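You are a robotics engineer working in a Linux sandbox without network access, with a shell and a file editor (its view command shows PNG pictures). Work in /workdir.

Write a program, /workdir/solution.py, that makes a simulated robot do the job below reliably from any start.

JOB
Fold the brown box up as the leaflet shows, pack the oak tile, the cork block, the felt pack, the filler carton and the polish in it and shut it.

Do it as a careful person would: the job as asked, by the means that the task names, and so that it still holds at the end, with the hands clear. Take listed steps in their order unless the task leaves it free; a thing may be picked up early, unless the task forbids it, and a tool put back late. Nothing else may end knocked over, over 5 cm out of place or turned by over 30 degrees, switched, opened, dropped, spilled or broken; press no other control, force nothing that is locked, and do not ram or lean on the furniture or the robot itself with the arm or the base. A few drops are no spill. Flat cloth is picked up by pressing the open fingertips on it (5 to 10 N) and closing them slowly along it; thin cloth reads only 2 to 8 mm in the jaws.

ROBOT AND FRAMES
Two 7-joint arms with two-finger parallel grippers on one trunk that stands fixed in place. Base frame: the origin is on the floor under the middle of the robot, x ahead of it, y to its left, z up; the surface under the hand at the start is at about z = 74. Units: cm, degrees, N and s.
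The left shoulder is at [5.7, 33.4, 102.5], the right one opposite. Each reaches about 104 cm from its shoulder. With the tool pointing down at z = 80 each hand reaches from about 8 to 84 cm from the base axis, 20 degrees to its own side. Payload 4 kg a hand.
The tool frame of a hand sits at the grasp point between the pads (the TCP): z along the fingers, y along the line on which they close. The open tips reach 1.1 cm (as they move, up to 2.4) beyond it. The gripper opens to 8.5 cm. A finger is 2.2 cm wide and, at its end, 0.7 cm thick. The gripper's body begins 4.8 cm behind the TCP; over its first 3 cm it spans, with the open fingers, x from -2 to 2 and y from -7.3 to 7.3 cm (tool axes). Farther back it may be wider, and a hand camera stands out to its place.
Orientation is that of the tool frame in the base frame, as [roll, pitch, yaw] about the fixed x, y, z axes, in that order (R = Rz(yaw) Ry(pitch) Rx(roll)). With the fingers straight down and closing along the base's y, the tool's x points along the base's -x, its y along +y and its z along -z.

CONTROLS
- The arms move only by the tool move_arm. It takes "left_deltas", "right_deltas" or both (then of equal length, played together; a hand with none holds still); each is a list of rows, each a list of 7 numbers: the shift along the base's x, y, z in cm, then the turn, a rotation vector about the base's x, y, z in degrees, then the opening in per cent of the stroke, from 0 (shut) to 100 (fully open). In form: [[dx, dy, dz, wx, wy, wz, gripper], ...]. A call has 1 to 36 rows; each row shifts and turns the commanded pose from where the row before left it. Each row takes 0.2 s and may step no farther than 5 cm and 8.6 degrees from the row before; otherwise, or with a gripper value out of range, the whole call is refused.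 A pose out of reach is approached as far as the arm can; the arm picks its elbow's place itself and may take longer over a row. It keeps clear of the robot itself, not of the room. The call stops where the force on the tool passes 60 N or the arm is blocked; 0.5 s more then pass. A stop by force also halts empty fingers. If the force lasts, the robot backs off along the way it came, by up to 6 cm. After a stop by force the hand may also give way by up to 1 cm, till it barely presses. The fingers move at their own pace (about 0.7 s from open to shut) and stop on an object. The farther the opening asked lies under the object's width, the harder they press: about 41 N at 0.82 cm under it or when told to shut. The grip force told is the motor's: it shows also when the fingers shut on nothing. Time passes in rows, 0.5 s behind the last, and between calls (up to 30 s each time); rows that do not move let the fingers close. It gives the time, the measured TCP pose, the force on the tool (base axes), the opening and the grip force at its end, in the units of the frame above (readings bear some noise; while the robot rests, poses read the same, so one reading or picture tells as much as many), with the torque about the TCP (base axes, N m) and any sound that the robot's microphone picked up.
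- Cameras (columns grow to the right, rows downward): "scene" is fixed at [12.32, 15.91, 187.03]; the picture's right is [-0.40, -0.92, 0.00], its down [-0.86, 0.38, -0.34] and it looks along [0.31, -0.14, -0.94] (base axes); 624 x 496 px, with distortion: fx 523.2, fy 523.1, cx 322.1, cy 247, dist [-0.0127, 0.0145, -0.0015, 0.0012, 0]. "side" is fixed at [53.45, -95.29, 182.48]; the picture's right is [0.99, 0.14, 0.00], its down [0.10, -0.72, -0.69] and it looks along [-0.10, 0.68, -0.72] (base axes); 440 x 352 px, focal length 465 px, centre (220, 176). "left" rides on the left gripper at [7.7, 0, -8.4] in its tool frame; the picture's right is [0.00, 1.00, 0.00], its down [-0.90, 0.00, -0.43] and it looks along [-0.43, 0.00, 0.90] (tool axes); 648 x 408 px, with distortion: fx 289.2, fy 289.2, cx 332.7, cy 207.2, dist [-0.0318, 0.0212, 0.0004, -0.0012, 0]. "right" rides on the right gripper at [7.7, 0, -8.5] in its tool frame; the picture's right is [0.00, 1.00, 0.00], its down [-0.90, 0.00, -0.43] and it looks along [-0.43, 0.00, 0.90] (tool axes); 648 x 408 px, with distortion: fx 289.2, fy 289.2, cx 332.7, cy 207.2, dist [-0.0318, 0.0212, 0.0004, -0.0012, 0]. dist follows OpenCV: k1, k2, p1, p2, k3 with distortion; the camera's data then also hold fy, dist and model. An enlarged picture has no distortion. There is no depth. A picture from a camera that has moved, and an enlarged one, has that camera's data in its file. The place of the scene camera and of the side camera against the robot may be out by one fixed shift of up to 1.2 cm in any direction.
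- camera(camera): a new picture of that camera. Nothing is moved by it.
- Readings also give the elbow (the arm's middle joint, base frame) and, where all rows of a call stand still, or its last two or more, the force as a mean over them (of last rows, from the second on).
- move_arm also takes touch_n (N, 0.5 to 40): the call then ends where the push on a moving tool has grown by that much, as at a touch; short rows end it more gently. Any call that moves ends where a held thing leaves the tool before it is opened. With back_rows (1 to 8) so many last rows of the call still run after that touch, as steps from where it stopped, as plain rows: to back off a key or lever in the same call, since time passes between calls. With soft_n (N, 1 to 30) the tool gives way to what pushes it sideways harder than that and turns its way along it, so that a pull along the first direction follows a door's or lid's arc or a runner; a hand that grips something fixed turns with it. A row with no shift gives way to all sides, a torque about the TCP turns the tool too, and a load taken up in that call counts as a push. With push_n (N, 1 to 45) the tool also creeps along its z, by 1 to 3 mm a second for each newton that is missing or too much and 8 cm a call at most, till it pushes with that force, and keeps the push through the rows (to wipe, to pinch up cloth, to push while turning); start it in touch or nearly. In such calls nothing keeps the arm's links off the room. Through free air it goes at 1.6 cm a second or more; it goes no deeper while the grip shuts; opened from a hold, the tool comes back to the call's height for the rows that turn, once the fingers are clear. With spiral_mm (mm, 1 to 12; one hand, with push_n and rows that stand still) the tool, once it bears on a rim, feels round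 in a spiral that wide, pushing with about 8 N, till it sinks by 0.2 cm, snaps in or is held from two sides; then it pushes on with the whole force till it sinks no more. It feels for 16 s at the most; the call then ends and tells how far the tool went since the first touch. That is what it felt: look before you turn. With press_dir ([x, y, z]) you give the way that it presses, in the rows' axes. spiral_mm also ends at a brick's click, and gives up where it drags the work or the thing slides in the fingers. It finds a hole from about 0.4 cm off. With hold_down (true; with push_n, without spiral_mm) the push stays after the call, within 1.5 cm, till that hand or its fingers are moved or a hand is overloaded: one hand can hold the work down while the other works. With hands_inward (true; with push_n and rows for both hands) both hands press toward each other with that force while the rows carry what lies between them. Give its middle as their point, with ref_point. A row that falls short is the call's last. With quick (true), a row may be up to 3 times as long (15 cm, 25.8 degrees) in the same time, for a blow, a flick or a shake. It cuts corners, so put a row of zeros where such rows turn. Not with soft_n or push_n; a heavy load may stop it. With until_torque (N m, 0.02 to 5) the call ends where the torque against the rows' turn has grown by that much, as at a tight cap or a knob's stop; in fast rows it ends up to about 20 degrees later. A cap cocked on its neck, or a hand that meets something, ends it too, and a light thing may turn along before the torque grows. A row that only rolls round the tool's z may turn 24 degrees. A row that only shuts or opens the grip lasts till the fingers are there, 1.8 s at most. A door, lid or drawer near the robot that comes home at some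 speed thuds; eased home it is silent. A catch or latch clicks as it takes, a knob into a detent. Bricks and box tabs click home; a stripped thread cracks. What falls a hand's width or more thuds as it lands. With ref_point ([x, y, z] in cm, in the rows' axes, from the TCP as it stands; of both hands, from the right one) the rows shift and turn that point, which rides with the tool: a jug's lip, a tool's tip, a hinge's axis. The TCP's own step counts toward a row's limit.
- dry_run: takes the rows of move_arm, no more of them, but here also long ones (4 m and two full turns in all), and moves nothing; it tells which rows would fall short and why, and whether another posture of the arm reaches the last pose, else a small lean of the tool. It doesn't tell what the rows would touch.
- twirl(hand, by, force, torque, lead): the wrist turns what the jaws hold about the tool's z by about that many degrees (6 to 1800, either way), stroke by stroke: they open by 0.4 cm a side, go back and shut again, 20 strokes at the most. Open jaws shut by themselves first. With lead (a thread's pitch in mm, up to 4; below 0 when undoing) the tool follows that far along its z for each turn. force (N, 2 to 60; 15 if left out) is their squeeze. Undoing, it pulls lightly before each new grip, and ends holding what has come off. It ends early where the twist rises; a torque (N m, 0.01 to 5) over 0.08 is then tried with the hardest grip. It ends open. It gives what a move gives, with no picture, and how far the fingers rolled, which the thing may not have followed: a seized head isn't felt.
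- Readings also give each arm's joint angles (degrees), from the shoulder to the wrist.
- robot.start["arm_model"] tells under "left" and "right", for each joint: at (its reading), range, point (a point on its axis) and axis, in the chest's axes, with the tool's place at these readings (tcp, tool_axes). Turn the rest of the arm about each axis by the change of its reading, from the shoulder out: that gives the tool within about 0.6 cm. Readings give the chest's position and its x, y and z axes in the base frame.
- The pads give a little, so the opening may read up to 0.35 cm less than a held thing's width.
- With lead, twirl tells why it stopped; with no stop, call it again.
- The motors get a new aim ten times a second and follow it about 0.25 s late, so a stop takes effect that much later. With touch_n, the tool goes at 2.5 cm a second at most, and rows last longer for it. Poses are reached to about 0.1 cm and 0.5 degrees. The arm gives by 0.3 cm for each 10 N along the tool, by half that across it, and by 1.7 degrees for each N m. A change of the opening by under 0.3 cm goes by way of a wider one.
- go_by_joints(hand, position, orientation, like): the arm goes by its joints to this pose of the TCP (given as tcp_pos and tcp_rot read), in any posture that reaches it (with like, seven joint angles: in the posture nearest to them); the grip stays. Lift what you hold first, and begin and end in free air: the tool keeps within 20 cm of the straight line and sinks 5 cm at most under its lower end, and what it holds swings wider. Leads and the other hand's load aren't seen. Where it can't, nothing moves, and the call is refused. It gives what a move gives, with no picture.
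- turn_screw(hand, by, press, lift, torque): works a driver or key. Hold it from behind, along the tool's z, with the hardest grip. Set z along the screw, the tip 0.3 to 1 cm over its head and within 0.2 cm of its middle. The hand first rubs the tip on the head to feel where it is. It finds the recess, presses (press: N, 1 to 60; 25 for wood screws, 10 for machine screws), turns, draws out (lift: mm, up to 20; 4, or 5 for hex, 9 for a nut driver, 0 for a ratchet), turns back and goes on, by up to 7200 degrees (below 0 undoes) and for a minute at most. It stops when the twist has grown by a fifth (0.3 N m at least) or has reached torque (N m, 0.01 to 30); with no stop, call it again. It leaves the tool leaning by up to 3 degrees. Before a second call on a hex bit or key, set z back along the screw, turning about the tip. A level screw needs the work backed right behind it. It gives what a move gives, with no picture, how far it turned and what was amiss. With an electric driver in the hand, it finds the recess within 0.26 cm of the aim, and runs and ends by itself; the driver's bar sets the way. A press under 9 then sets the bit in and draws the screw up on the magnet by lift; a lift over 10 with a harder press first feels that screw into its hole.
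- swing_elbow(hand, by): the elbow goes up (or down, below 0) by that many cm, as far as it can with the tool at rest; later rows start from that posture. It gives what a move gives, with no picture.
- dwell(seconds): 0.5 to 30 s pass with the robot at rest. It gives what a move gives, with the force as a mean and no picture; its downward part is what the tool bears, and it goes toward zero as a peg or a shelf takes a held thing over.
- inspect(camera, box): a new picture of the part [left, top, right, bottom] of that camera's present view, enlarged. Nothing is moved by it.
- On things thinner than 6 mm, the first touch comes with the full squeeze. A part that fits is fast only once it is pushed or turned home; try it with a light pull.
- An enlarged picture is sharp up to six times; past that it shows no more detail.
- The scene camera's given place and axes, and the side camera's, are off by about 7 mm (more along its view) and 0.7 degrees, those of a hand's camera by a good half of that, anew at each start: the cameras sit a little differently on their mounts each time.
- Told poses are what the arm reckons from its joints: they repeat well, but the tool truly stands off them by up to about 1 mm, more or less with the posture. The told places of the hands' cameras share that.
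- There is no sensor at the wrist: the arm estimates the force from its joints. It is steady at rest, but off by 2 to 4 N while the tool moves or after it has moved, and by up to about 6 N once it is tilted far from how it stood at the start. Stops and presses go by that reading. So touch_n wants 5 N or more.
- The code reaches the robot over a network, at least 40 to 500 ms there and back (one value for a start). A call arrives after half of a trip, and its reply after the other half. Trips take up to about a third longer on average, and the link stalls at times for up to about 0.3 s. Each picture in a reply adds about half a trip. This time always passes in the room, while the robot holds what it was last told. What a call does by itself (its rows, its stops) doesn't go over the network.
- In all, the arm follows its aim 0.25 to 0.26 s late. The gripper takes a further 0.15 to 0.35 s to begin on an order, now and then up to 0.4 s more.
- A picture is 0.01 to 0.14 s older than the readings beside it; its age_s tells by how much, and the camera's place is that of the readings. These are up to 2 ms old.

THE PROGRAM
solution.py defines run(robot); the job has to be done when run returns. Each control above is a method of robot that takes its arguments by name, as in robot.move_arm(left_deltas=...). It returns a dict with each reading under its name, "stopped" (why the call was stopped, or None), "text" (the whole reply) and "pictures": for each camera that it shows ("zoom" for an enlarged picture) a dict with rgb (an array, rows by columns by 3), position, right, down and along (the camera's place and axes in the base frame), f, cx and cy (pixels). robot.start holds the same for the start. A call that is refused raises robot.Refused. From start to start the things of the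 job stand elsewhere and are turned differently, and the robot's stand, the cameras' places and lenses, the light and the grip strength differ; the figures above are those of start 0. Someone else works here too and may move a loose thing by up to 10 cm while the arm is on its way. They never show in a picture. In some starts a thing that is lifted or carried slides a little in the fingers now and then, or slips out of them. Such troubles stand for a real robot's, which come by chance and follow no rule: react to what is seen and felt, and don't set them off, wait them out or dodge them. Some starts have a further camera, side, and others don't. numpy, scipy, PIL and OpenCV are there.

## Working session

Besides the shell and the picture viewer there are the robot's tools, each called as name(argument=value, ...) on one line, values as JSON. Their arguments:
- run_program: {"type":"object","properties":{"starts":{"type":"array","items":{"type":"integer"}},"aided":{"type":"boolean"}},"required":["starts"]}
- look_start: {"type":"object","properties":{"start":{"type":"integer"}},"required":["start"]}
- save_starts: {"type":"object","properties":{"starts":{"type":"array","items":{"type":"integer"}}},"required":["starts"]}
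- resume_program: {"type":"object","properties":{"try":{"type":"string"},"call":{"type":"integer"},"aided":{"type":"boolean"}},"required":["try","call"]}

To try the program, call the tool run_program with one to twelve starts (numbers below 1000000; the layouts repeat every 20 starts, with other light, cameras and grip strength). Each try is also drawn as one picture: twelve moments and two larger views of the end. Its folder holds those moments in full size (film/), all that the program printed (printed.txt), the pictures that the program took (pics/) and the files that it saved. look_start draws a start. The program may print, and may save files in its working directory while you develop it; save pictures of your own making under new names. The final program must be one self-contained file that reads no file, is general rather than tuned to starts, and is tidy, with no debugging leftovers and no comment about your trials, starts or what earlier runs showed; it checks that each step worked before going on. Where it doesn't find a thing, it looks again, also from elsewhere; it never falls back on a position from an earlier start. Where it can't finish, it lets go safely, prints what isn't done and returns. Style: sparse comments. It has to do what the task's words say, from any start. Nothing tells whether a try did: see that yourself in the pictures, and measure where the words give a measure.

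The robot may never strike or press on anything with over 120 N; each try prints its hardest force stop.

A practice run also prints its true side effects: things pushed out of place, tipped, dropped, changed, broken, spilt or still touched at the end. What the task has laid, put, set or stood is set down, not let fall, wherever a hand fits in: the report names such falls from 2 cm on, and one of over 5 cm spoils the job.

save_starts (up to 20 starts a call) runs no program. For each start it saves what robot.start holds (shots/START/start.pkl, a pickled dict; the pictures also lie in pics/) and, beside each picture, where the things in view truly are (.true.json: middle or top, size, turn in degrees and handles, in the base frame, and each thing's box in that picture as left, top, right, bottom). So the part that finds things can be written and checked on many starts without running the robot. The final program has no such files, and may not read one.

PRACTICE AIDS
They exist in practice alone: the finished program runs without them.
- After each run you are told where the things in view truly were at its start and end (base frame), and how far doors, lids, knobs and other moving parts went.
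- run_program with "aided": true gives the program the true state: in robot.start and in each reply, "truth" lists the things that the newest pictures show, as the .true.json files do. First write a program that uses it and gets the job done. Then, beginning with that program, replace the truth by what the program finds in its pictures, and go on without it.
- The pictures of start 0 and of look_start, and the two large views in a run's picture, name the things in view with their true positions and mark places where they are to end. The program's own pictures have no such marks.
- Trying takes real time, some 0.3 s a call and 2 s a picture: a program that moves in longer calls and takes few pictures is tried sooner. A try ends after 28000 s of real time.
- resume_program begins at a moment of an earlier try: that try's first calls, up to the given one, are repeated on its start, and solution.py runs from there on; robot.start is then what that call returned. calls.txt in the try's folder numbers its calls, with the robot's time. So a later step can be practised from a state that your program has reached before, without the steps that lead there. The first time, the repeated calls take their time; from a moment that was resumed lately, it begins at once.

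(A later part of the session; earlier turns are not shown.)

```bash
cd /workdir && sed -n 1,330p job.py
```

```text
def posed(points, A, opening=0):
    return [(np.array(point, float), A, opening) for point in points]


def holds(hand, u, v):
    """Ways for a shut hand to press the card on the table."""
    leans = grid([-24, -16, -8, 0, 8], OUTWARD[hand] * np.array([0, 8, 16, 24, 30]))
    return [Option(0.015 * lean @ lean, posed([(u, v, CRUISE), (u, v, CARD)], attitude(cam, lean)))
            for cam in (0, 90, 180, 270) for lean in leans]


def on_lid(u, *links, face=CARD / 2):
    """A place on the outer face of the back wall or of the lid; each link is a bend and a length."""
    point, total = np.array([u, WALL_V, CARD / 2]), 0.0
    for bend, length in links:
        total += bend
        ray = cos(total) * V + sin(total) * UP
        point = point + length * ray
    return point + face * np.cross(ray, U)


def with_room(choices):
    if choices[0].room < -0.8:
        raise Trouble('there is no room for the hand')
    return choices


class Job(Bench):
    def press_point(self, holder, push):
        spot, A, _ = holder.poses[1]
        give = self.give(holder.hand) @ push
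        return spot - sole(A) * UP + give / max(1, np.linalg.norm(give) / MOST_GIVE), A

    def hold_down(self, holder, push, first=None, second=None):
        """Puts the holding hand down in two moves, which the other hand may share."""
        spot, A = self.press_point(holder, np.zeros(3))
        self.move({holder.hand: [(spot + 0.8 * UP, A)], **(first or {})})
        self.move({holder.hand: [self.press_point(holder, -2 * UP), self.press_point(holder, push)], **(second or {})}, step=0.8)

    def slide(self, holder, shift):
        """Draws what is under the holding hand along the table."""
        self.hold_down(holder, -10 * UP)
        self.move({holder.hand: [self.aimed(holder.hand) + shift]}, step=0.8)
        self.rise()
        self.look()

    def make_room(self, plan, out):
        """Takes the hands to an edge of the card, sliding the card away from whatever lies too close to that edge."""
        work, holder = self.take_places(plan)
        if work.room < 0.1:
            self.slide(holder, -2.5 * out)
            work, holder = self.take_places(plan)
        return work, holder

    def press_on(self, hand, goal, way, most):
        """Makes up for the arm's give until the tips are level with the goal along that way."""
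        for _ in range(4):
            short = (goal - self.tip(hand)) @ way
            if short < 0.07 or -self.force(hand) @ way > most:
                break
            self.move({hand: [self.aimed(hand) + min(1.2 * short, 0.6) * way]})

    def check_bends(self, expected, slack):
        self.rise()
        self.look(expected)
        for name, bend in expected.items():
            if self.bends[name] < bend - slack:
                raise Trouble(f'the {name} is bent by only {self.bends[name]:.0f} degrees')

    def lift_edge(self, work, holder, hinge, out, width, angle, push, heave):
        """Presses the finger tips against a flat panel's edge and takes it up by friction."""
        hand, A = work.hand, work.poses[0][1]
        lead = at_height(leading_point(A, -out), sole(A))
        edge = hinge + width * out - lead
        C = self.give(hand)
        grounded = edge - (0.15 + 4 * C[2, 2]) * UP
        self.hold_down(holder, 0.45 * push * out - 40 * UP, {hand: [(edge + 0.7 * out + 0.8 * UP, A)]}, {hand: [grounded + 0.7 * out]})
        if self.tip(hand)[2] < edge[2] - 0.22:
            # The finger is beyond the table's edge.
            grounded = edge + 0.08 * UP
        self.move({hand: [grounded + 0.7 * out, grounded - 0.5 * out, grounded - 0.1 * out - C @ (push * out)]}, step=0.7, rest=1)
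        arc = []
        for a in np.degrees(np.append(np.arange(-0.15, 1, 0.2), np.arange(1.1, np.radians(angle) * width + 0.25, 0.5)) / width):
            ray, normal = cos(a) * out + sin(a) * UP, cos(a) * UP - sin(a) * out
            arc.append(hinge + (width - 0.1) * ray - lead + C @ (heave * np.clip(a / 6, 0, 1) * normal - push * ray))
        self.move({hand: arc}, rest=1)

    def fold_panel(self, name, width, places, hold_spot, angle, seconds):
        """Lifts a flat panel at one of the places along it, and bends it so far that it stays up when it has sprung back."""
        _, out, crease, _ = PANELS[name]
        along = np.abs(np.cross(UP, out))
        options = []
        for place, flip, inward, aside in grid(places, [0, 180], range(0, 21, 4), range(-21, 22, 7)):
            hinge = crease * out + place * along
            points = [hinge + reach * out + z * UP for reach, z in ((width + 1.8, 7), (width + 1.8, 0), (1, 3.5), (-2, 1))]
            options.append(Option(0.3 * abs(place - np.mean(places)) + 0.6 * inward + 0.03 * inward ** 2 + 0.02 * aside ** 2,
                                  posed(points, attitude(bearing(out) + flip, aside * along - inward * out)), hinge))
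        work, holder = self.make_room(lambda: self.plan(
            dict.fromkeys(HANDS, options), lambda hand, hinge: holds(hand, *hold_spot(hinge @ along + 2 * OUTWARD[hand]))), out)
        hand, hinge, A = work.hand, work.detail, work.poses[0][1]
        if self.bends[name] < 20:
            self.lift_edge(work, holder, hinge, out, width, 48, 18, 5)
        else:
            self.hold_down(holder, 7 * out - 40 * UP)
        C = self.give(hand)
        shank = -unit((A[:, 2] @ out) * out + A[2, 2] * UP)

        def carrying(bend, push=0.0, heave=0.0):
            """The tips' place while the panel lies on the side of the fingers."""
            ray, normal = cos(bend) * out + sin(bend) * UP, cos(bend) * UP - sin(bend) * out
            edge = hinge + CARD / 2 * (UP - normal) + width * ray
            return edge - 1.1 * (shank if shank @ normal > 0 else ray) - leading_point(A, -out) + C @ (heave * normal - push * ray)
        low = at_height(carrying(16) + 0.5 * out, 0.2 - sole(A))
        way = [(self.tip(hand), A), carrying(45) + 0.9 * out + UP, low + 1.5 * UP + 0.3 * out, low]
        way += [carrying(a, np.interp(a, [45, 90], [6, 0]), np.interp(a, [20, 35, 130], [1, 5, 7])) for a in np.linspace(21, angle, 10)]
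        self.move({hand: way}, step=1.8)
        until = self.last['time_s'] + seconds
        self.press_on(hand, carrying(angle), cos(angle) * UP - sin(angle) * out, 32)
        self.wait_until(until)
        self.move({hand: [carrying(a) for a in np.linspace(angle, 0.5 * angle, 5)[1:]] + [carrying(0.5 * angle) + out]})

    def fold_side(self, side):
        name = SIDES[side] + ' side'
        self.fold_panel(name, WALL, (-7, -3.5, 0, 3.5, 7), lambda v: (-5 * side, np.clip(v, -8, 8)), 154, 7)
        self.bends.update({f'{SIDES[side]} {end} ear': -40 for end in ('front', 'back')})
        self.check_bends({name: 90}, 15)

    def fold_wing(self, side):
        name = SIDES[side] + ' wing'
        self.fold_panel(name, WING, (22.5, 27, 31.5), lambda v: (-4.5 * side, np.clip(v, 19, 31)), 156, 7)
        self.check_bends({name: 94}, 14)

    def fold_flap(self):
        self.fold_panel('flap', FLAP, (-6, -3, 0, 3, 6), lambda u: (0.5 * u, 18), 100, 0)
        self.check_bends({'flap': 51}, 20)

    def fold_ear(self, side, end):
        """Sweeps an ear round its crease, into the box."""
        def sweep(A):
            start = np.array([side * (15.8 + 4 * max(0, side * A[0, 2])), end * 12.4, 2.3])
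            way = [at_height(start, 6), start]
            for a in np.linspace(-8, 162, 11):
                ray, normal = cos(a) * end * V - sin(a) * side * U, -sin(a) * end * V - cos(a) * side * U
                # The rising finger keeps the ear's lower edge out of the slots in the floor.
                hinge = np.array([side * (SIDE_U + CARD), end * EAR_V, np.interp(a, [5, 60, 115, 160], [1.8, 2.2, 3.7, 2.7])])
                stout = max((PAD @ A.T @ normal).max(), 1.4 * abs(A[:, 1] @ normal)) + abs(A[:, 2] @ normal)
                way.append(hinge + 4.3 * ray - (stout + CARD / 2) * normal + A[:, 2])
            return posed(way + [way[-1] + 3.2 * ray], A)
        options = [Option(0.01 * (inward ** 2 + aside ** 2) + 2 * excess(inward, 0.5 * aside), sweep(attitude(cam, [-side * inward, end * aside])))
                   for cam, inward, aside in grid(range(0, 360, 90), range(0, 29, 4), [8, 16, 24, 32])]
        works = {hand: [option._replace(cost=option.cost + 20 * (OUTWARD[hand] != end)) for option in options] for hand in HANDS}
        work, holder = self.take_places(lambda: self.plan(
            works, lambda hand, _: holds(hand, -6 * side, 3 * end) if OUTWARD[hand] == end else holds(hand, 0, -6 * end)))
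        self.hold_down(holder, -28 * UP, {work.hand: work.poses[:2]})
        if self.move({work.hand: work.poses[2:-1]}, rest=14, touch_n=16):
            raise Trouble('the ear has caught on something')
        self.move({work.hand: work.poses[-1:]})
        self.check_bends({f'{SIDES[side]} {"back" if end > 0 else "front"} ear': 90}, 28)

    def raise_front(self):
        """Raises the front wall and bends the inner wall over the ears."""
        options = [Option(0.6 * abs(u) + 0.02 * aside ** 2,
                          posed([(u, -23, CRUISE), (u, -22.9, 0), (u, -12, 9), (u, -8, 5)], attitude(cam, [aside, 0])), u)
                   for u, cam, aside in grid([0, -2.5, 2.5, -5.65, 5.65, -8.6, 8.6], [90, 270], [-15, -8, 0, 8])]
        work, holder = self.make_room(lambda: self.plan({'right': options}, lambda hand, u: holds(hand, 0.55 * u, 6)), -V)
        hand, u, A = work.hand, work.detail, work.poses[0][1]
        hinge, width = np.array([u + leading_point(A, V)[0], -WALL_V, 0]), INNER_EDGE - WALL_V + CARD * (4 < abs(u) < 7.3)
        if self.bends['front wall'] < 15:
            self.lift_edge(work, holder, hinge, -V, width, 33, 11, 2.5)
            self.wait_until(self.last['time_s'] + 2.5)
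        else:
            self.hold_down(holder, -5 * V - 40 * UP)

        def pushing(wall, curl, reach=4.2):
            """The tips' place at that reach from the wall's top crease. The shorter it is, the surer that crease takes the bend."""
            top = hinge + CARD / 2 * UP + WALL * (sin(wall) * UP - cos(wall) * V)
            ray = sin(wall + curl) * UP - cos(wall + curl) * V
            touch = top + (5.3 * ray - 1.2 * UP if wall + curl < 90 else reach * ray) - CARD / 2 * np.cross(ray, U)
            return touch - leading_point(A, V if wall + curl <= 180 else -V)
        low = np.array([u, -WALL_V - width - 1.7, 0.05 - sole(A)])
        self.move({hand: [(self.tip(hand), A), self.tip(hand) - 1.5 * V + UP, low + 4 * UP, low + 0.5 * UP, low]})
        stages = (8, 22), (20, 36), (35, 40), (52, 42), (68, 44, 3.6), (80, 52, 3), (85, 70, 3), (86, 92, 5.3), (88, 107, 3.5)
        self.move({hand: [low + V] + [pushing(*stage) for stage in stages]}, step=0.9, rest=15)
        self.rise([hand], 12)
        self.check_bends({'front wall': 51, 'wall top': 60}, 26)

    def lock_front(self):
        """Rolls the front wall with one finger on either side of it, pinches the roll flat and presses the tabs home."""
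        def inner_pad(A, v, z, opening, tilt=0):
            spin = turn(tilt * U)
            return np.array([0, v, z - sole(A)]) - spin @ [0, opening / 2, shortening(opening)], spin @ A, opening
        stages = [(v, z, 5.8) for v, z in ((-16, 12), (-16, 7.8), (-12.7, 7.8), (-9.9, 7.9), (-8.2, 6.8), (-7.2, 5.2), (-7.2, 3))]
        if self.failed:
            # A wall that is curled already has to be raised by the outer finger.
            stages = [(v, z, 8.5, 40) for v, z in ((-14.5, 12.5), (-14.5, 6.8), (-12.5, 6.3), (-9.5, 6.3), (-8.3, 6.6))]
            stages += [(-7.6, 7.2, 7.5, 40), (-7, 7.2, 6, 40), (-6.9, 5.6, 5, 28), (-7, 3.9, 4.4, 10)]
        stages += [(-7.4, 2, 4), (-8.2, 1, 2.8)]
        options = [Option(0.02 * aside ** 2, [inner_pad(attitude(cam, [aside, 0]), *stage) for stage in stages])
                   for cam, aside in grid([0, 180], [-15, -8, 0])]
        work, holder = self.take_places(lambda: self.plan({'right': options}, lambda hand, _: holds(hand, 0, 6)))
        hand, A = work.hand, work.poses[-1][1]
        pad = partial(inner_pad, A)
        self.hold_down(holder, -5 * V - 40 * UP, {hand: work.poses[:2]})
        for pose in work.poses[2:]:
            self.persist({hand: [pose]}, step=1.0)

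        def pinch(pull):
            """Tells whether the roll is flat. A slight lift keeps the tabs from jamming on the floor."""
            self.persist({hand: [pad(-10.3 - pull, self.tip(hand)[2] + sole(A) + 0.15 + 0.2 * pull, 0)]}, rest=3)
            return self.reading(hand, 'width') < 1.3
        for _ in range(3):
            flat = any(map(pinch, (0.0, 0.5, 1.0, 1.5)))
            self.persist({hand: [pad(-8.8, 1, 3)]}, rest=3)
            if flat:
                break
        self.persist({hand: [pad(-8.8, 7, 3)]})
        if not flat:
            raise Trouble('the roll does not go flat')
        top = np.array([0, -10.2, WALL + CARD - sole(A)])
        self.move({hand: [(top + 1.5 * UP, A, 0)]}, rest=2)
        for push in (25, 35, 45):
            self.move({hand: [top, top - self.give(hand) @ (push * UP)]}, step=0.8, rest=8)
            if self.clicks >= 2:
                break
        self.bends.update(LOCKED)
        self.check_bends({'front wall': 90}, 10)
        if not self.clicks:
            raise Trouble('the tabs have not clicked')
        self.bends.update(LOCKED)
        self.fast.update(LOCKED)

    def raise_back(self):
        """Pinches the flap and draws the lid up taut, so that the back wall's crease takes the bend."""
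        def pinching(u, A, angle, opening=0):
            lid = min(0.35 * angle, 13.0)
            A = turn(0.19 * angle * U) @ A
            return on_lid(u, (angle - lid, WALL), (lid, LID), face=0) - 1.4 * A[:, 2], A, opening
        options = []
        for u, cam, aside in grid([0, -5], [0, 180], range(-30, 1, 6)):
            A = attitude(cam, [aside, 0])
            poses = [pinching(u, A, *stage) for stage in ((0, 7), (60, 0), (105, 0))]
            options.append(Option(0.01 * aside ** 2 + 0.1 * abs(u), posed([at_height(poses[0][0], 7)], A, 7) + poses, u))
        work, holder = self.take_places(lambda: self.plan({'left': options}, lambda hand, u: holds(hand, 0.5 * u, 0)))
        hand, pose = work.hand, partial(pinching, work.detail, work.poses[0][1])
        self.hold_down(holder, -32 * UP, {hand: [pose(0, 7)]})
        self.move({hand: [pose(0, opening) for opening in (5.1, 3.4, 1.7, 0)]}, rest=4)
        if not self.grips(hand):
            raise Trouble('the flap is not between the fingers')
        C = self.give(hand)
        way = [(p + C @ (4 * unit((p - WALL_V * V) * [0, 1, 1])), A) for p, A, _ in map(pose, np.linspace(0, 105, 11))]
        self.move({hand: way}, step=2.0, rest=25)
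        self.move({hand: [pose(angle) for angle in (92, 80, 68)]})
        p, A, _ = pose(66)
        self.move({hand: [(p, A, 6)] * 4 + [p - 5 * A[:, 2]]})
        self.bends.update({'flap': 34, 'lid': -2})
        self.check_bends({'back wall': 30}, 15)

    def grasps(self, hand, name, shift=0.0):
        """Ways to take a thing across its width and to set it into its place, leaning about the line between the pads."""
        pose, size, level = self.things[name]
        centre, yaw = at_height(self.to_box(pose), level) + shift, pose[2] - self.pose[2]
        *slot, slot_yaw = SLOTS[name]
        width, options = size[1], []
        for cam, lean, flip, room in grid(yaw + np.arange(0, 360, 30 if name == ROUND else 90 if size[0] == width else 180),
                                          range(-36, 37, 9), [0, 180], [2.2, 1.2]):
            A, B = (attitude(way, lean * heading(way)) for way in (cam, slot_yaw + flip))
            above = (0.3 - sole(A)) * UP
            take, put = (point + above + shortening(width) * T[:, 2] for point, T in ((centre, A), (np.append(slot, CARD), B)))
            poses = posed([take + 6 * UP, take], A, width + room) + posed([put + 7 * UP, put], B, width + 0.7)
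            options.append(Option(0.03 * lean ** 2 + 12 * (2.2 - room) + excess(0, OUTWARD[hand] * centre[1]), poses, len(options)))
        return options

    def free_up(self, name):
        """Slides a thing that cannot be taken where it lies to where it can."""
        pose, size, level = self.things[name]
        obstacles = self.obstacles(but=name)
        tree, top = cKDTree(obstacles), placed(top_rim(name, size) + level * UP, pose)

        def cost(shift):
            way = [top + s * self.axes @ shift for s in (0.5, 1)]
            ground = max(view.read(view.likeness['table'] + view.likeness['card'] + view.likeness[name], way[1] - size[2] * UP).mean()
                         for view in self.views)
            return (np.linalg.norm(shift) + 200 * excess(1, tree.query(way)[0].min()) + 300 * excess(0.8, ground)
                    + min(self.rank(hand, self.grasps(hand, name, shift), obstacles)[0].cost for hand in HANDS))
        shift = min((length * heading(way) for length, way in grid([3, 6, 11], range(0, 360, 45))), key=cost)
        spot = at_height(self.to_box(pose), level + size[2])
        options = [Option(0.01 * lean @ lean, posed([spot + 4 * UP, spot, spot + shift], attitude(cam, lean)))
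                   for cam in range(0, 360, 90) for lean in grid(range(-36, 13, 12), range(-24, 25, 12))]
        choices = self.plan(dict.fromkeys(HANDS, options), lambda hand, _: self.lookouts(hand), obstacles)
        self.go_to(with_room(choices))
        if not self.look():
            self.slide(choices[0], shift)

    def pick_up(self, name):
        def plan():
            grasps = {hand: self.grasps(hand, name) for hand in HANDS}
            return self.plan(grasps, lambda hand, _: self.lookouts(hand), self.obstacles(but=name))
        if name not in self.things:
            self.seek(name)
        work = plan()[0]
        if work.cost > 75 or work.room < 0.1:
            self.free_up(name)
        work, helper = self.take_places(lambda: with_room(plan()))
        work = work._replace(poses=self.grasps(work.hand, name)[work.detail].poses)
        hand, (over, take, _, _), size = work.hand, work.poses, self.things.pop(name).size
        if name not in self.in_sight:
            raise Trouble('it is no longer there')
        self.move({hand: [over, take[0] + 2.5 * UP]}, step=2.0)
        self.move({hand: [take]}, step=0.5, touch_n=10)
        if self.tip(hand)[2] > take[0][2] + 0.7:
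            raise Trouble('the fingers have met something on their way down')
        self.move({hand: [(self.aimed(hand), None, size[1] - 0.7)]}, rest=3)
        if not self.grips(hand) or self.reading(hand, 'width') > size[1] + 0.6:
            self.move({hand: [(self.aimed(hand), None, take[2])]}, rest=3)
            raise Trouble('it is not squarely between the fingers')
        return size, work, helper

    def slid(self, name, size, work):
        """How far the held thing lies off the middle of the pads, as seen over its place."""
        put, A, _ = work.poses[3]
        view = next(view for view in self.views if view.camera == work.hand)
        middle = at_height(SLOTS[name], CARD) + self.tip(work.hand) - put
        pose = at_height(self.to_base(middle), self.pose[2] + SLOTS[name][2])
        pose, score = locate_thing(view, name, size, pose, 0, middle[2])
        along = unit(at_height(A[:, 0], 0))
        return (score > 0.5) * ((self.to_box(pose) - middle) @ along) * along

    def put_in(self, name, size, work, helper):
```

```bash
cd /workdir && sed -n 331,760p job.py
```

```text
        hand, (_, _, above, (put, A, opening)) = work.hand, work.poses
        self.reach({hand: Goal(*above[:2], self.opening[hand], work.swivel), helper.hand: Goal(*helper.poses[0], helper.swivel)})
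        self.look()
        put = put - self.slid(name, size, work)
        self.move({hand: [at_height(put, above[0][2]), (put + 3 * UP, A)]}, step=2.0)
        if not self.grips(hand):
            raise Slip('it has slipped from the fingers')
        self.move({hand: [put - 0.3 * UP]}, step=0.4, touch_n=7)
        self.move({hand: [(self.tip(hand), None, opening)]}, rest=3)
        self.move({hand: [self.aimed(hand) - 3 * A[:, 2]]})
        self.rise([hand], 12)
        self.things[name] = Thing(at_height(self.to_base(put), self.pose[2] + SLOTS[name][2]), size, CARD)
        self.astray.discard(name)

    def in_place(self, name):
        return name in self.things and np.abs(self.to_box(self.things[name].pose) - SLOTS[name])[:2].max() < 1.2

    def pack(self, name):
        self.put_in(name, *self.pick_up(name))
        self.look({'back wall': 30})
        if name not in self.in_sight:
            self.seek(name)
        if not self.in_place(name):
            raise Trouble('it is not in its place')

    def check_packing(self):
        for name in SIZES:
            if not self.in_place(name):
                self.pack(name)
        self.things.clear()

    def shut_lid(self):
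        """Swings the lid over, pushes its flap in behind the front wall and presses the lid home."""
        if self.failed:
            self.look({'lid': 60, 'back wall': 87, 'flap': 60})
        low = np.clip(self.bends['back wall'] + 0.8 * self.bends['lid'] - 15, 8, 30)

        def sweep(u, A):
            way = [on_lid(u, (wall, WALL), (0, LID)) + 2.8 * A[:, 2] for wall in np.linspace(low, 48, 4)]
            stages = (54, 6, 17.5), (72, 4, 16), (84, 6, 9), (92, 12, 7.5), (92, 25, 6.2), (92, 40, 5.2), (93, 55, 5.2)
            way += [on_lid(u, (wall, WALL), (lid, s)) for wall, lid, s in stages]
            return np.maximum(np.array([way[0] + 4 * V] + way) - leading_point(A, -V), [-np.inf, -np.inf, 1.5])

        def tucks(hand, u):
            return [Option(0.02 * aside ** 2, posed([(u / 2, -10.9, CRUISE), (u / 2, -10.9, WALL - 0.53)], attitude(270, [aside, -33]))
                           + posed([(u / 2, -17.5, 4.5)], attitude(270, [aside, 0]))) for aside in (0, -6, -12)]
        options = []
        for u, aside in grid([0, -3, -6], range(-24, 1, 6)):
            A = attitude(90, [aside, 35])
            options.append(Option(0.03 * aside ** 2 + abs(u), posed([*sweep(u, A), (u, -3, 6)], A), u))
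        work, helper = self.take_places(lambda: self.plan({'left': options}, tucks))
        u, A, (before, B, _) = work.detail, work.poses[0][1], helper.poses[2]

        def pressing(lid, s, push):
            return on_lid(u, (92, WALL), (lid, s)) - leading_point(A, V) - self.give('left') @ (push * UP)
        self.hold_down(helper, -20 * UP)
        self.move({'left': work.poses[:-1]}, step=2.0)
        p = self.tip('right')
        self.move({'right': [p, p + UP, before + 2.5 * UP, (before, B)]})
        self.move({'left': [pressing(lid, 3, 6) for lid in (62, 72)]}, step=0.5)
        C, D = self.give('left'), self.give('right')
        backstop, top = self.aimed('left'), np.array([before[0], -10.2, WALL + CARD - sole(B)])
        self.move({'right': [before + 1.5 * V]})
        idle = self.force('right')
        stages = (2, -3.3, -0.7), (4, -2.3, 0.6), (7, 0, 0.6)
        self.move({'left': [backstop - C @ (push * V) for push, _, _ in stages],
                   'right': [top + [0, v, z] + D @ (push * V) for push, v, z in stages]}, step=0.4, rest=2)
        if (idle - self.force('right')) @ V < 3 and self.bends['lid'] < 75:
            raise Trouble('the finger has missed the flap')
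        guide = top + D @ (4 * V - 20 * UP)
        self.move({'right': [guide]}, step=0.6)
        p = self.tip('left')
        self.move({'left': [p, p + 2 * UP, pressing(56, 14, 0)]})
        for lid, lean in ((68, 0), (72, 5), (75, 10), (78, 12), (81, 12)):
            self.move({'left': [pressing(lid, 14, 5)], 'right': [(guide, turn(lean * U) @ B)]}, step=0.8)
        p = self.tip('right')
        self.move({'right': [p, p + 0.5 * UP - 0.6 * V, p + UP - 3 * V]}, step=1.0)
        self.move({'left': [pressing(87.5, 14.3, 4)]}, step=0.8, rest=30)
        self.bends.update({'back wall': 90, 'lid': 90, 'flap': 90})
        self.rise(height=16)
        self.go_to_lookouts(-90)
        self.check_bends({'lid': 90}, 8)

    def steps(self):
        return {'fold the near side up': partial(self.fold_side, -1),
                'fold the far side up': partial(self.fold_side, 1),
                'fold the far front ear in': partial(self.fold_ear, 1, -1),
                'fold the near front ear in': partial(self.fold_ear, -1, -1),
                'fold the far back ear in': partial(self.fold_ear, 1, 1),
                'fold the near back ear in': partial(self.fold_ear, -1, 1),
                'raise the front wall': self.raise_front,
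                'lock the front wall': self.lock_front,
                'fold the near wing up': partial(self.fold_wing, -1),
                'fold the far wing up': partial(self.fold_wing, 1),
                'fold the flap up': self.fold_flap,
                'raise the back wall': self.raise_back,
                **{'pack the ' + name: partial(self.pack, name) for name in SIZES},
                'check the packing': self.check_packing,
                'shut the lid': self.shut_lid}

    def attempt(self, title, step):
        self.failed = []
        for tries in range(5):
            try:
                if tries:
                    self.look()
                step()
                return True
            except Trouble as trouble:
                print(f'Could not {title}: {trouble}')
                self.failed += self.chosen
                self.let_go()
        return False


def run(robot):
    job = Job(robot)
    steps = {'find the box': job.survey, **job.steps()}
    for title, step in list(steps.items()):
        if not job.attempt(title, step):
            print('Not done: ' + ', '.join(steps))
            return
        del steps[title]
    print('The box is folded, packed and shut.')
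```

```bash
cd /workdir && cat vis.py && cat mk.py rep.py dev.py extra.py fall.sh
```

```text
# Tints run between two ends, as print or shade mixes in. The cork block's underside is dark red.
TINTS = [('oak tile', (-0.02, 0.11, 0.2), (0.0, 0.08, -0.05)),
         ('cork block', (0.09, -0.15, 0.05), (0.11, -0.18, -0.2)),
         ('cork block', (0.37, 0.07, -0.6), (0.38, 0.05, -0.9)),
         ('felt pack', (-0.58, -0.04, -0.25), (-0.28, 0.11, 0.22)),
         ('filler carton', (0.65, 0.09, -0.65), (0.2, 0.15, 0.0)),
         ('polish', (-0.11, 0.14, 0.45), (-0.07, 0.03, 0.1)),
         ('card', (0.0, 0.0, 0.1), (0.03, -0.05, -1.2)),
         ('table', (-0.36, 0.14, -0.1), (-0.34, 0.08, -1.2)),
         ('grey', (-0.15, 0.24, 0.3), (-0.15, 0.2, -2.0))]
TO_TINT, BLACK = np.float32([[1, 0, 0], [-1, -1, 1], [0, 1, 0]]), 4
TINT_SPREAD = np.array([0.04, 0.035, 0.2], np.float32)
TABLE_TINT = np.array([-0.35, 0.13, -0.2])
CAMERA_LEEWAY = np.array([0.7, 0.7, 1.5, 0.7, 0.7, 0.7])


class View:
    """A picture. Its tint is log(R/G), log(B/G) and log G, each less that of the card."""

    def __init__(self, camera, picture, offsets):
        self.camera, self.offsets = camera, offsets
        self.position = np.array(picture['position'], float)
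        self.axes = np.array([picture[key] for key in ('right', 'down', 'along')], float).T
        self.focal = np.array([picture['f'], picture.get('fy') or picture['f']])
        self.centre = np.array([picture['cx'], picture['cy']])
        self.lens = np.zeros(5) if picture.get('dist') is None else picture['dist']
        tint = np.log(cv2.GaussianBlur(np.asarray(picture['rgb'], np.float32), (0, 0), 0.7) + BLACK) @ TO_TINT
        some = tint[::4, ::4][tint[::4, ::4, 2] > 4.2]
        table, card = some[some[:, 0] < -0.12] - TABLE_TINT, some[(some[:, 0] > 0.03) & (some[:, 1] < -0.09)]
        sample = table if len(table) > min(800, len(card)) else card
        self.card_tint = np.median(sample if len(sample) else tint.reshape(-1, 3), 0).astype(np.float32)
        self.tint = tint - self.card_tint
        red, blue, light = cv2.split(self.tint)
        self.table = ((red < -0.25) & (light > -1.2)).astype(np.float32)
        self.card = ((red > -0.08) & (red < 0.3) & (blue < 0.06) & (light > -1.5)).astype(np.float32)
        self.white = ((np.abs(red + 0.12) < 0.07) & (blue > 0.1) & (light > -0.15)).astype(np.float32)

    @cached_property
    def likeness(self):
        """For each of TINTS, how much each pixel looks like it rather than like the others, from 0 to 1."""
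        nearness = {}
        for name, *ends in TINTS:
            clipped = np.minimum((ends + self.card_tint) @ np.linalg.inv(TO_TINT), np.log(255 + BLACK)) @ TO_TINT
            a, b = np.float32(clipped - self.card_tint) / TINT_SPREAD
            off = self.tint / TINT_SPREAD - a
            off -= np.clip(off @ (b - a) / max((b - a) @ (b - a), 0.01), 0, 1)[..., None] * (b - a)
            nearness[name] = nearness.get(name, 0) + np.exp(-2 * np.linalg.norm(off, axis=2))
        total = sum(nearness.values()) + np.float32(0.001)
        return {name: np.minimum(1, 1.4 * near / total) for name, near in nearness.items()}

    def project(self, points, offset=None):
        offset = self.offsets[self.camera] if offset is None else offset
        seen = ((points - self.position) @ self.axes - offset[:3]) @ turn(offset[3:])
        x, y = np.moveaxis(np.clip(seen[..., :2] / np.maximum(seen[..., 2:], 0.5), -3, 3), -1, 0)
        k1, k2, p1, p2, k3 = self.lens
        r2 = np.minimum(x * x + y * y, 2.2)
        scale = 1 + r2 * (k1 + r2 * (k2 + r2 * k3))
        bent = [x * scale + 2 * p1 * x * y + p2 * (r2 + 2 * x * x), y * scale + 2 * p2 * x * y + p1 * (r2 + 2 * y * y)]
        return np.stack(bent, -1) * self.focal + self.centre

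    def read(self, image, points):
        return pick(image, self.project(points))

    def trust(self, pose):
        steepness = unit(self.position - at_height(pose, TABLE))[2]
        return np.interp(steepness, [0.3, 0.6, 0.9], [0.5, 0.85, 1]) * (1.15 if self.camera in HANDS else 0.9)

    def cover(self, bodies):
        """The pixels that convex bodies cover, each given by points on it."""
        mask = np.zeros(self.card.shape, np.uint8)
        for points in bodies:
            seen = (points - self.position) @ self.axes
            points = points[np.abs(seen[:, :2]).max(1) < 3 * seen[:, 2]]
            if len(points) > 2:
                cv2.fillConvexPoly(mask, cv2.convexHull(np.int32(8 * self.project(points))), 1, shift=3)
        return mask.astype(np.float32)

    def silhouette(self, pose, bends):
        return self.cover(placed(points, pose) for points in folded(SLABS, bends))

    def edges(self, pose, bends, span):
        """Finds where card gives way to table within span cm of the box's outline.

        Gives the flat points, the pixels found for them, the normals in the picture and a weight (0 where none was found).
        """
        flat, points, tangents, normals = {}, [], [], []
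        for name, (R, t) in frames(bends).items():
            p, n = RIMS[name]
            spin = turn(pose[2] * UP) @ R
            sight = (self.position - placed(p @ R.T + t, pose)) @ spin
            flat[name] = p - CARD / 2 * np.sign(sight[:, 2:] * (sight * n).sum(1, keepdims=True)) * UP
            points.append(placed(flat[name] @ R.T + t, pose))
            tangents.append(np.cross(n, UP) @ spin.T)
            normals.append(n @ spin.T)
        points = np.vstack(points)
        pixels = self.project(points)
        normal = (self.project(points + 0.1 * np.vstack(tangents)) - pixels)[:, ::-1] * [1, -1]
        normal *= np.sign((normal * (self.project(points + 0.1 * np.vstack(normals)) - pixels)).sum(1, keepdims=True))
        normal /= np.linalg.norm(normal, axis=1, keepdims=True) + 1e-9
        scale = self.focal[0] / np.maximum((points - self.position) @ self.axes[:, 2], 8)
        steps = np.arange(-30, 31)
        red = pick(self.tint[..., 0] + 0.17, pixels[:, None] + steps[:, None] * normal[:, None]) - 0.17
        card, table = [pick(image, pixels[:, None] + steps[:, None] * normal[:, None]) > 0.9 for image in (self.card, self.table)]
        fall = (red[:, 2:-4] - red[:, 4:-2]) * card[:, :-6] * table[:, 6:] * (np.abs(steps[3:-3]) <= 1 + span * scale[:, None])
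        best = fall.argmax(1)
        window = np.take_along_axis(red, best[:, None] + np.arange(7), 1)
        share = np.clip((window - window[:, -1:]) / np.maximum(window[:, :1] - window[:, -1:], 0.1), 0, 1)
        found = (fall.max(1) > 0.06) & (pick(self.silhouette(pose, bends), pixels[:, None] + [[2], [4]] * normal[:, None]).max(1) < 0.5)
        return flat, pixels + (steps[best] - 0.8 + share.sum(1))[:, None] * normal, normal, found / (0.4 + 0.05 * scale)


def pick(image, pixels):
    flat = np.ascontiguousarray(pixels, np.float32).reshape(-1, pixels.shape[-2], 2)
    parts = [cv2.remap(image, flat[k:k + 30000], None, cv2.INTER_LINEAR) for k in range(0, len(flat), 30000)]
    return np.concatenate(parts).reshape(pixels.shape[:-1] + image.shape[2:])


def search(score, pose, span, step, finest=0.1):
    """The pose with the highest score within span of a pose, on ever finer grids."""
    span, step = np.array(span, float), np.array(step, float)
    while True:
        poses = pose + grid(*[np.arange(-round(a / b), round(a / b) + 1) * b for a, b in zip(span, step)])
        scores = np.concatenate([score(poses[k:k + 2000]) for k in range(0, len(poses), 2000)])
        pose = poses[scores.argmax()]
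        if step[0] <= finest:
            return pose, scores.max()
        span, step = step, step / 3


def locate_box(views, pose, bends, span):
    """A coarse pose: the one at which the panels cover most card and least table."""
    points = np.vstack(folded({name: p - 0.5 * n for name, (p, n) in RIMS.items()}, bends))[::4]
    images = [view.card - 2 * view.table for view in views]
    return search(lambda poses: sum(view.read(image, placed(points, poses)).mean(1) for view, image in zip(views, images)),
                  pose, span, (2.5, 2.5, 7.5), 0.3)[0]


def locate_bend(views, pose, bends, name):
    """A panel's coarse bend: the one, near to that expected, at which the box covers most card and least table."""
    middle = placed(folded(SLABS, bends)[list(PANELS).index(name)], pose).mean(0)
    weights = [(np.linalg.norm(middle - view.position) / view.focal[0]) ** 2 * (1 if view.camera in HANDS else 0.4) for view in views]
    images = [(view.card - view.table) * np.float32(weight) for view, weight in zip(views, weights)]

    def area(bend):
        return sum((view.silhouette(pose, {**bends, name: bend}) * image).sum() for view, image in zip(views, images))
    return max(np.arange(-60.0 * name.endswith(' ear'), 115, 6), key=lambda bend: area(bend) - min(0.3 * abs(bend - bends[name]), 3))


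def fit_box(views, pose, bends, fast=(), calibrate=False):
    """Fits the outline to the pictures, with the cameras' offsets if asked. Gives the pose, the bends and the edge points' number."""
    slack, bends = [name for name, bend in bends.items() if bend and name not in fast], dict(bends)
    offsets = views[0].offsets
    cameras = sorted({view.camera for view in views}) if calibrate else []
    prior = np.concatenate([pose, [bends[name] for name in slack], np.zeros(6 * len(cameras))])
    leeway = np.concatenate([[1, 1, 2], [4] * len(slack)] + [CAMERA_LEEWAY * (0.55 if c in HANDS else 1) for c in cameras])

    def unpack(x):
        bends.update(zip(slack, x[3:]))
        offsets.update(zip(cameras, x[3 + len(slack):].reshape(-1, 6).copy()))
        return x[:3]

    def misses(x):
        pose = unpack(x)
        where = frames(bends)
        parts = []
        for view, (flat, pixels, normal, weight) in zip(views, found):
            points = np.vstack([flat[name] @ R.T + t for name, (R, t) in where.items()])[weight > 0]
            miss = ((view.project(placed(points, pose)) - pixels[weight > 0]) * normal[weight > 0]).sum(1) * weight[weight > 0]
            parts.append(0.4 * miss / (1 + miss ** 2) ** 0.3)
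        return np.concatenate(parts + [(x - prior) / leeway])
    x = np.concatenate([prior[:3 + len(slack)]] + [offsets[c] for c in cameras])
    for span in (2.5, 1.2, 0.5, 0.25):
        found = [view.edges(unpack(x), bends, span) for view in views]
        result = least_squares(misses, x, x_scale=leeway, max_nfev=8)
        x = result.x
    return unpack(x), bends, sum(np.count_nonzero(edge[3]) for edge in found)


def locate_leaflet(views, box_pose):
    """The leaflet's pose: white paper above its foot, bare table before the foot and beside it."""
    paper = LEAFLET[::5] * [0.94, 0.96, 0.94] + [0.3, 0, 0.5]
    foot, before = grid([0.4], np.linspace(-20.5, 20.5, 40), [0.65]), grid([-0.6], np.linspace(-21, 21, 40), [0])
    beside = grid(np.linspace(0, 0.4, 8), [-1, 1]) @ [[15.7, 0, 25.5], [0, 22.5, 0]]

    def score(poses):
        return sum(weight * view.read(view.white, placed(points, poses)).mean(1) for view in views
                   for weight, points in ((1, paper), (1, foot), (-1, before), (-0.5, beside)))
    return search(score, np.append(placed([[24, 0, 0]], box_pose)[0, :2], box_pose[2]), (12, 21, 30), (1, 3, 3), 0.2)[0]


def locate_thing(view, name, size, pose, span, level=0.0, shown=1):
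    """The pose of a thing that lies at that level within span cm of a pose, and a score up to 1."""
    inner = np.vstack([top_rim(name, size, inset) for inset in (-0.15, -0.45, -1.0)])
    outer = np.vstack([top_rim(name, size, outset) for outset in (0.15, 0.45)])
    around = top_rim(name, size, 1.2)
    own, ground = view.likeness[name] * shown, view.likeness['table'] + view.likeness['card']

    def score(poses, every=1):
        def read(image, points, down=0.0):
            return view.read(image, placed(points + (level - down) * UP, poses))
        spill = np.minimum(*[read(own, outer[::every], down) for down in (0, size[2])]).mean(1)
        hollow = read(view.table, inner[-len(around)::every], size[2]).mean(1)
        free = np.maximum(*[read(ground, around[::every], down) for down in (0, size[2])]).mean(1)
        return (read(own, inner[::every]).mean(1) - spill - hollow) * np.minimum(1, 1.6 * free)
    turns = name != ROUND
    pose = search(lambda poses: score(poses, 5), pose, (span, span, 90 * turns), (1.2, 1.2, 30), 1.2)[0]
    pose = search(lambda poses: score(poses, 2), pose, (2.4, 2.4, 90 * turns), (0.6, 0.6, 10), 0.6)[0]
    return search(score, pose, (0.6, 0.6, 9 * turns), (0.2, 0.2, 3), 0.05)
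# usage: mk.py final | mk.py LAST [run-prefix FIRST]   (extra.py is appended if present)
import sys,glob,pickle,base64,os
src=''.join(open(f).read() for f in ('geo.py','vis.py','rig.py','plan.py','job.py'))
if sys.argv[1]!='final':
    state,n,first='',0,0
    if len(sys.argv)>2:
        run=sorted(glob.glob(f'runs/{sys.argv[2]}*'))[-1]; first=int(sys.argv[3])
        n,s=pickle.load(open(glob.glob(run+'/**/saved.pkl',recursive=True)[0],'rb'))[first]
        state=base64.b64encode(s).decode(); print('resume',run,n)
    src+=f'\nSTATE={state!r}\nCALL0={n}\nFIRST={first}\nLAST={sys.argv[1]}\n'+open('dev.py').read()+(open('extra.py').read() if os.path.exists('extra.py') else '')
compile(src,'solution.py','exec'); open('solution.py','w').write(src)
def rep(path,*pairs):
    s=open(path).read()
    for a,b in zip(pairs[::2],pairs[1::2]):
        assert s.count(a)==1,(s.count(a),a)
        s=s.replace(a,b)
    open(path,'w').write(s)


# ---- development harness ----
import pickle, base64, traceback, time, sys
def fmt(x):
    if isinstance(x, np.ndarray) and x.shape == (3, 3):
        w = rotvec_between(UP, -x[:, 2]); return f"A({bearing((turn(-w) @ x)[:, 0]):.0f};{w[1]:.0f},{-w[0]:.0f})"
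    if isinstance(x, np.ndarray): return str(np.round(x, 1).tolist()).replace(' ', '').replace('.0,', ',').replace('.0]', ']')
    if isinstance(x, (tuple, list)): return '(' + ' '.join(map(fmt, x)) + ')'
    if isinstance(x, float): return f'{x:.1f}'
    return str(x)
def panel(n):
    n = n[10:].replace('left', 'near').replace('right', 'far').replace('lid wing', 'wing').replace('lid flap', 'flap').replace('side wall', 'side')
    return n
def abbr(n): return {'far wing': 'Fw', 'near wing': 'Nw', 'flap': 'flap', 'lid': 'lid'}.get(n) or ''.join(w[0] for w in n.replace('near', 'N').replace('far', 'F').split())
LINES = []
def log(s, loud=False):
    LINES.append(s)
    if loud or LOUD: print(s)
LOUD = False
class Spy:
    def __init__(self, robot):
        self.robot, self.start, self.Refused = robot, robot.start, robot.Refused
        self.n = CALL0; self.truth = {x['name']: x for x in robot.start.get('truth', [])}; self.g = None; self.shown = {}
    def __getattr__(self, name):
        f = getattr(self.robot, name)
        def call(**kw):
            self.n += 1
            r = f(**kw)
            self.truth.update({x['name']: x for x in r.get('truth', [])})
            for k, v in r.items():
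                if 'out of reach' in k: log(f'SHORT #{self.n} {k[:5]} {v} {r[k.split()[0].split("_")[0] + "_joint angles"]}', True)
                if k == 'heard': log(f'SOUND #{self.n} {v}')
            if r.get('stopped'): log(f'STOP #{self.n} ' + r['stopped'][:150])
            return r
        return call
def true_pose(g):
    b = g.robot.truth['brown box']; return np.array(b['centre'][:2] + [b['yaw']])
def true_thing(g, n):
    b = g.robot.truth[n]; return np.array(b['centre'][:2] + [b['yaw'] + 90 * (n == 'oak tile')])
def say(g, tag, hands):
    s = f" #{g.robot.n} t{g.last['time_s']:.0f} {tag} "
    for h in hands:
        s += f"{h[0]}:{fmt(g.tip(h))} F{fmt(np.round(g.force(h)))} " + (f"w{g.last[h + '_width']:.2f}/{g.last[h + '_gripper_force']:.0f} " if g.last[h + '_width'] > .1 else '')
    for n, x in g.robot.truth.items():
        if n == 'brown box':
            v = np.append(g.to_box(x['centre'])[:2], [x['yaw'] - g.pose[2], x['tilt']])
            if np.abs(v - g.robot.shown.get(n, 9)).max() > .15: s += f"box{fmt(v)} "; g.robot.shown[n] = v
        if 'now' in x and n.startswith('brown') and abs(x['now'] - g.robot.shown.get(n, 0)) > 1.5:
            s += f"{abbr(panel(n))}={x['now']:.0f} "; g.robot.shown[n] = x['now']
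    log(s)
def patch(cls, name):
    def deco(f):
        old = getattr(cls, name); setattr(cls, name, lambda self, *a, **k: f(self, partial(old, self), *a, **k))
    return deco
SLOW = []
@patch(Rig, 'move')
def _(g, old, ways, step=3.0, rest=0, **o):
    tag = sys._getframe(2).f_code.co_name; n = max(map(len, ways.values()))
    try:
        if (tag, n) not in SLOW: return old(ways, step, rest, **o)
        for i in range(n):
            old({h: [w[min(i, len(w) - 1)]] for h, w in ways.items()}, step, rest if i == n - 1 else 0, **o); say(g, f' s{i}', ways)
    finally: say(g, tag, ways)
@patch(Rig, 'set_elbow')
def _(g, old, hand, swivel):
    if abs(g.swivel(hand) - swivel) > 12: log(f' elbow {hand} {g.swivel(hand):.0f}->{swivel} q{fmt(g.reading(hand, "joint angles").round())}')
    old(hand, swivel)
@patch(Bench, 'plan')
def _(g, old, *a):
    r = old(*a)
    log(' plan ' + ' + '.join(f'{c.hand[0]} c{c.cost:.0f} {fmt(c.poses[0][0])}{fmt(c.poses[0][1])} sw{c.swivel}' for c in r) + f' gap{gap(r[0].spheres, r[1].spheres):.1f}')
    return r
def seen(g, tag):
    T = g.robot.truth; s = f' {tag} #{g.robot.n} '
    if 'brown box' in T:
        s += 'err' + fmt(g.pose - true_pose(g)); now = {panel(n): x['now'] for n, x in T.items() if 'now' in x}
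        s += ''.join(f' {abbr(n)}={b:.0f}/{now[n]:.0f}' for n, b in g.bends.items() if n in now and abs(b - now[n]) > 3)
        for n, t in g.things.items():
            if n in T:
                e = t.pose - true_thing(g, n); e[2] = wrap(e[2], 90 if n == 'felt pack' else 180) * (n != ROUND)
                if np.abs(e / [.45, .45, 4]).max() > 1: s += f' {n[:3]}{fmt(e)}'
    else: s += fmt(g.pose) + ''.join(f' {abbr(n)}={b:.0f}' for n, b in g.bends.items() if b) + ''.join(f' {n[:3]}{fmt(g.to_box(t.pose)[:2])}' for n, t in g.things.items())
    log(s + ''.join(f' no-{n[:3]}' for n in g.things if n not in g.in_sight))
@patch(Bench, 'look')
def _(g, old, *a, **k):
    r = old(*a, **k); seen(g, 'MOVED' if r else 'look'); return r
SAVED = {}
LOOKS = []
@patch(Bench, 'take_views')
def _(g, old):
    old(); LOOKS.append((g.robot.n, state(g), pickle.dumps(g.robot.truth)))
@patch(Job, 'slid')
def _(g, old, name, size, work):
    r = old(name, size, work); t = g.robot.truth.get(name)
    log(f' slid {fmt(r)}' + (f" true {fmt(g.to_box(t['centre']) - at_height(SLOTS[name], CARD + SIZES[name][2] / 2) - g.tip(work.hand) + work.poses[3][0])} tilt {t['tilt']}" if t else ''))
    return r
def state(g): return pickle.dumps({k: ({n: tuple(t) for n, t in v.items()} if k == 'things' else v) for k, v in g.__dict__.items() if k not in ('robot', 'last', 'arm', 'views', 'chosen', 'failed')})
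def run(robot):
    spy = Spy(robot); g = Job(spy)
    if STATE:
        g.__dict__.update(pickle.loads(base64.b64decode(STATE))); g.things = {n: Thing(*t) for n, t in g.things.items()}
    steps = list({'find the box': g.survey, **g.steps()}.items())
    try:
        for k, (title, step) in list(enumerate(steps))[FIRST:LAST + 1]:
            SAVED[k] = (spy.n, state(g)); log(f'== {k} {title} #{spy.n} t{g.last.get("time_s", 0):.0f}')
            if not g.attempt(title, step): log('FAILED ' + title, True); break
            if k == 0: seen(g, 'survey'); log(' offsets ' + ' '.join(c + fmt(o) for c, o in g.offsets.items()))
        else:
            SAVED[k + 1] = (spy.n, state(g)); log(f'DONE #{spy.n} t{g.last["time_s"]:.0f} cpu{time.process_time():.0f}', True)
    except Exception as e:
        log(traceback.format_exc()); log(f'CRASH {e!r} line {traceback.extract_tb(e.__traceback__)[-1].lineno}', True)
    finally:
        pickle.dump(SAVED, open('saved.pkl', 'wb')); pickle.dump(LOOKS, open('looks.pkl', 'wb')); open('log.txt', 'w').write('\n'.join(LINES) + '\n')
@patch(Bench, 'let_go')
def _(g, old):
    log(f'TROUBLE #{g.robot.n} {sys.exc_info()[1]}'); old()
DROPS = {'oak tile': [(1, 24, 15)], 'cork block': [(9.5, 22, 16.7)], 'felt pack': [(-4, -9.3, 9)], 'filler carton': [(0, -2, 8)], 'polish': [(5, -11.3, 9)]}
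CARRY = []
@patch(Job, 'put_in')
def _(g, old, name, size, work, helper):
    CARRY[:] = [name, work.hand]
    try: return old(name, size, work, helper)
    finally: CARRY.clear()
@patch(Rig, 'move')
def _(g, old, ways, step=3.0, rest=0, **o):
    if CARRY and DROPS.get(CARRY[0]) and step == 2.0:
        name, hand = CARRY; p = np.array(DROPS[name].pop(0), float)
        if True:
            old({hand: [at_height(g.aimed(hand), p[2]), p]})
            old({hand: [(p, None, g.opening[hand] + 1.2)]}, rest=8)
            g.call('camera', camera='scene'); g.call('camera', camera=hand); t = g.robot.truth[name]
            log(f"DROP {name} from {fmt(p)} -> {fmt(g.to_box(t['centre']))} yaw {t['yaw'] - g.pose[2]:.0f} tilt {t['tilt']}", True)
            raise Slip('dropped')
    return old(ways, step, rest, **o)
@patch(Job, 'pick_up')
def _(g, old, name):
    r = old(name); t = g.robot.truth[name]; log(f" picked {fmt(r[1].poses[1])} true {fmt(g.to_box(t['centre']))} tilt {t['tilt']}"); return r
# [RETRY=1] fall.sh [cost limit]: stand-in on all 20 layouts, two at a time
rm -f my/fk/*.txt; python3 mk.py 99
seq 0 19 | xargs -P2 -n10 sh -c 'd=$(mktemp -d -p /workdir/my); ln -s /workdir/shots /workdir/my $d; cd $d; python3 /workdir/fake.py "$@" 2>&1; rm $d/*; rmdir $d' _ | grep "DONE\|Error" | sed 's/DONE.*/DONE/' | sort | uniq -c
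python3 fks.py ${1:-70} | cut -c1-100 | head -${2:-40}
```

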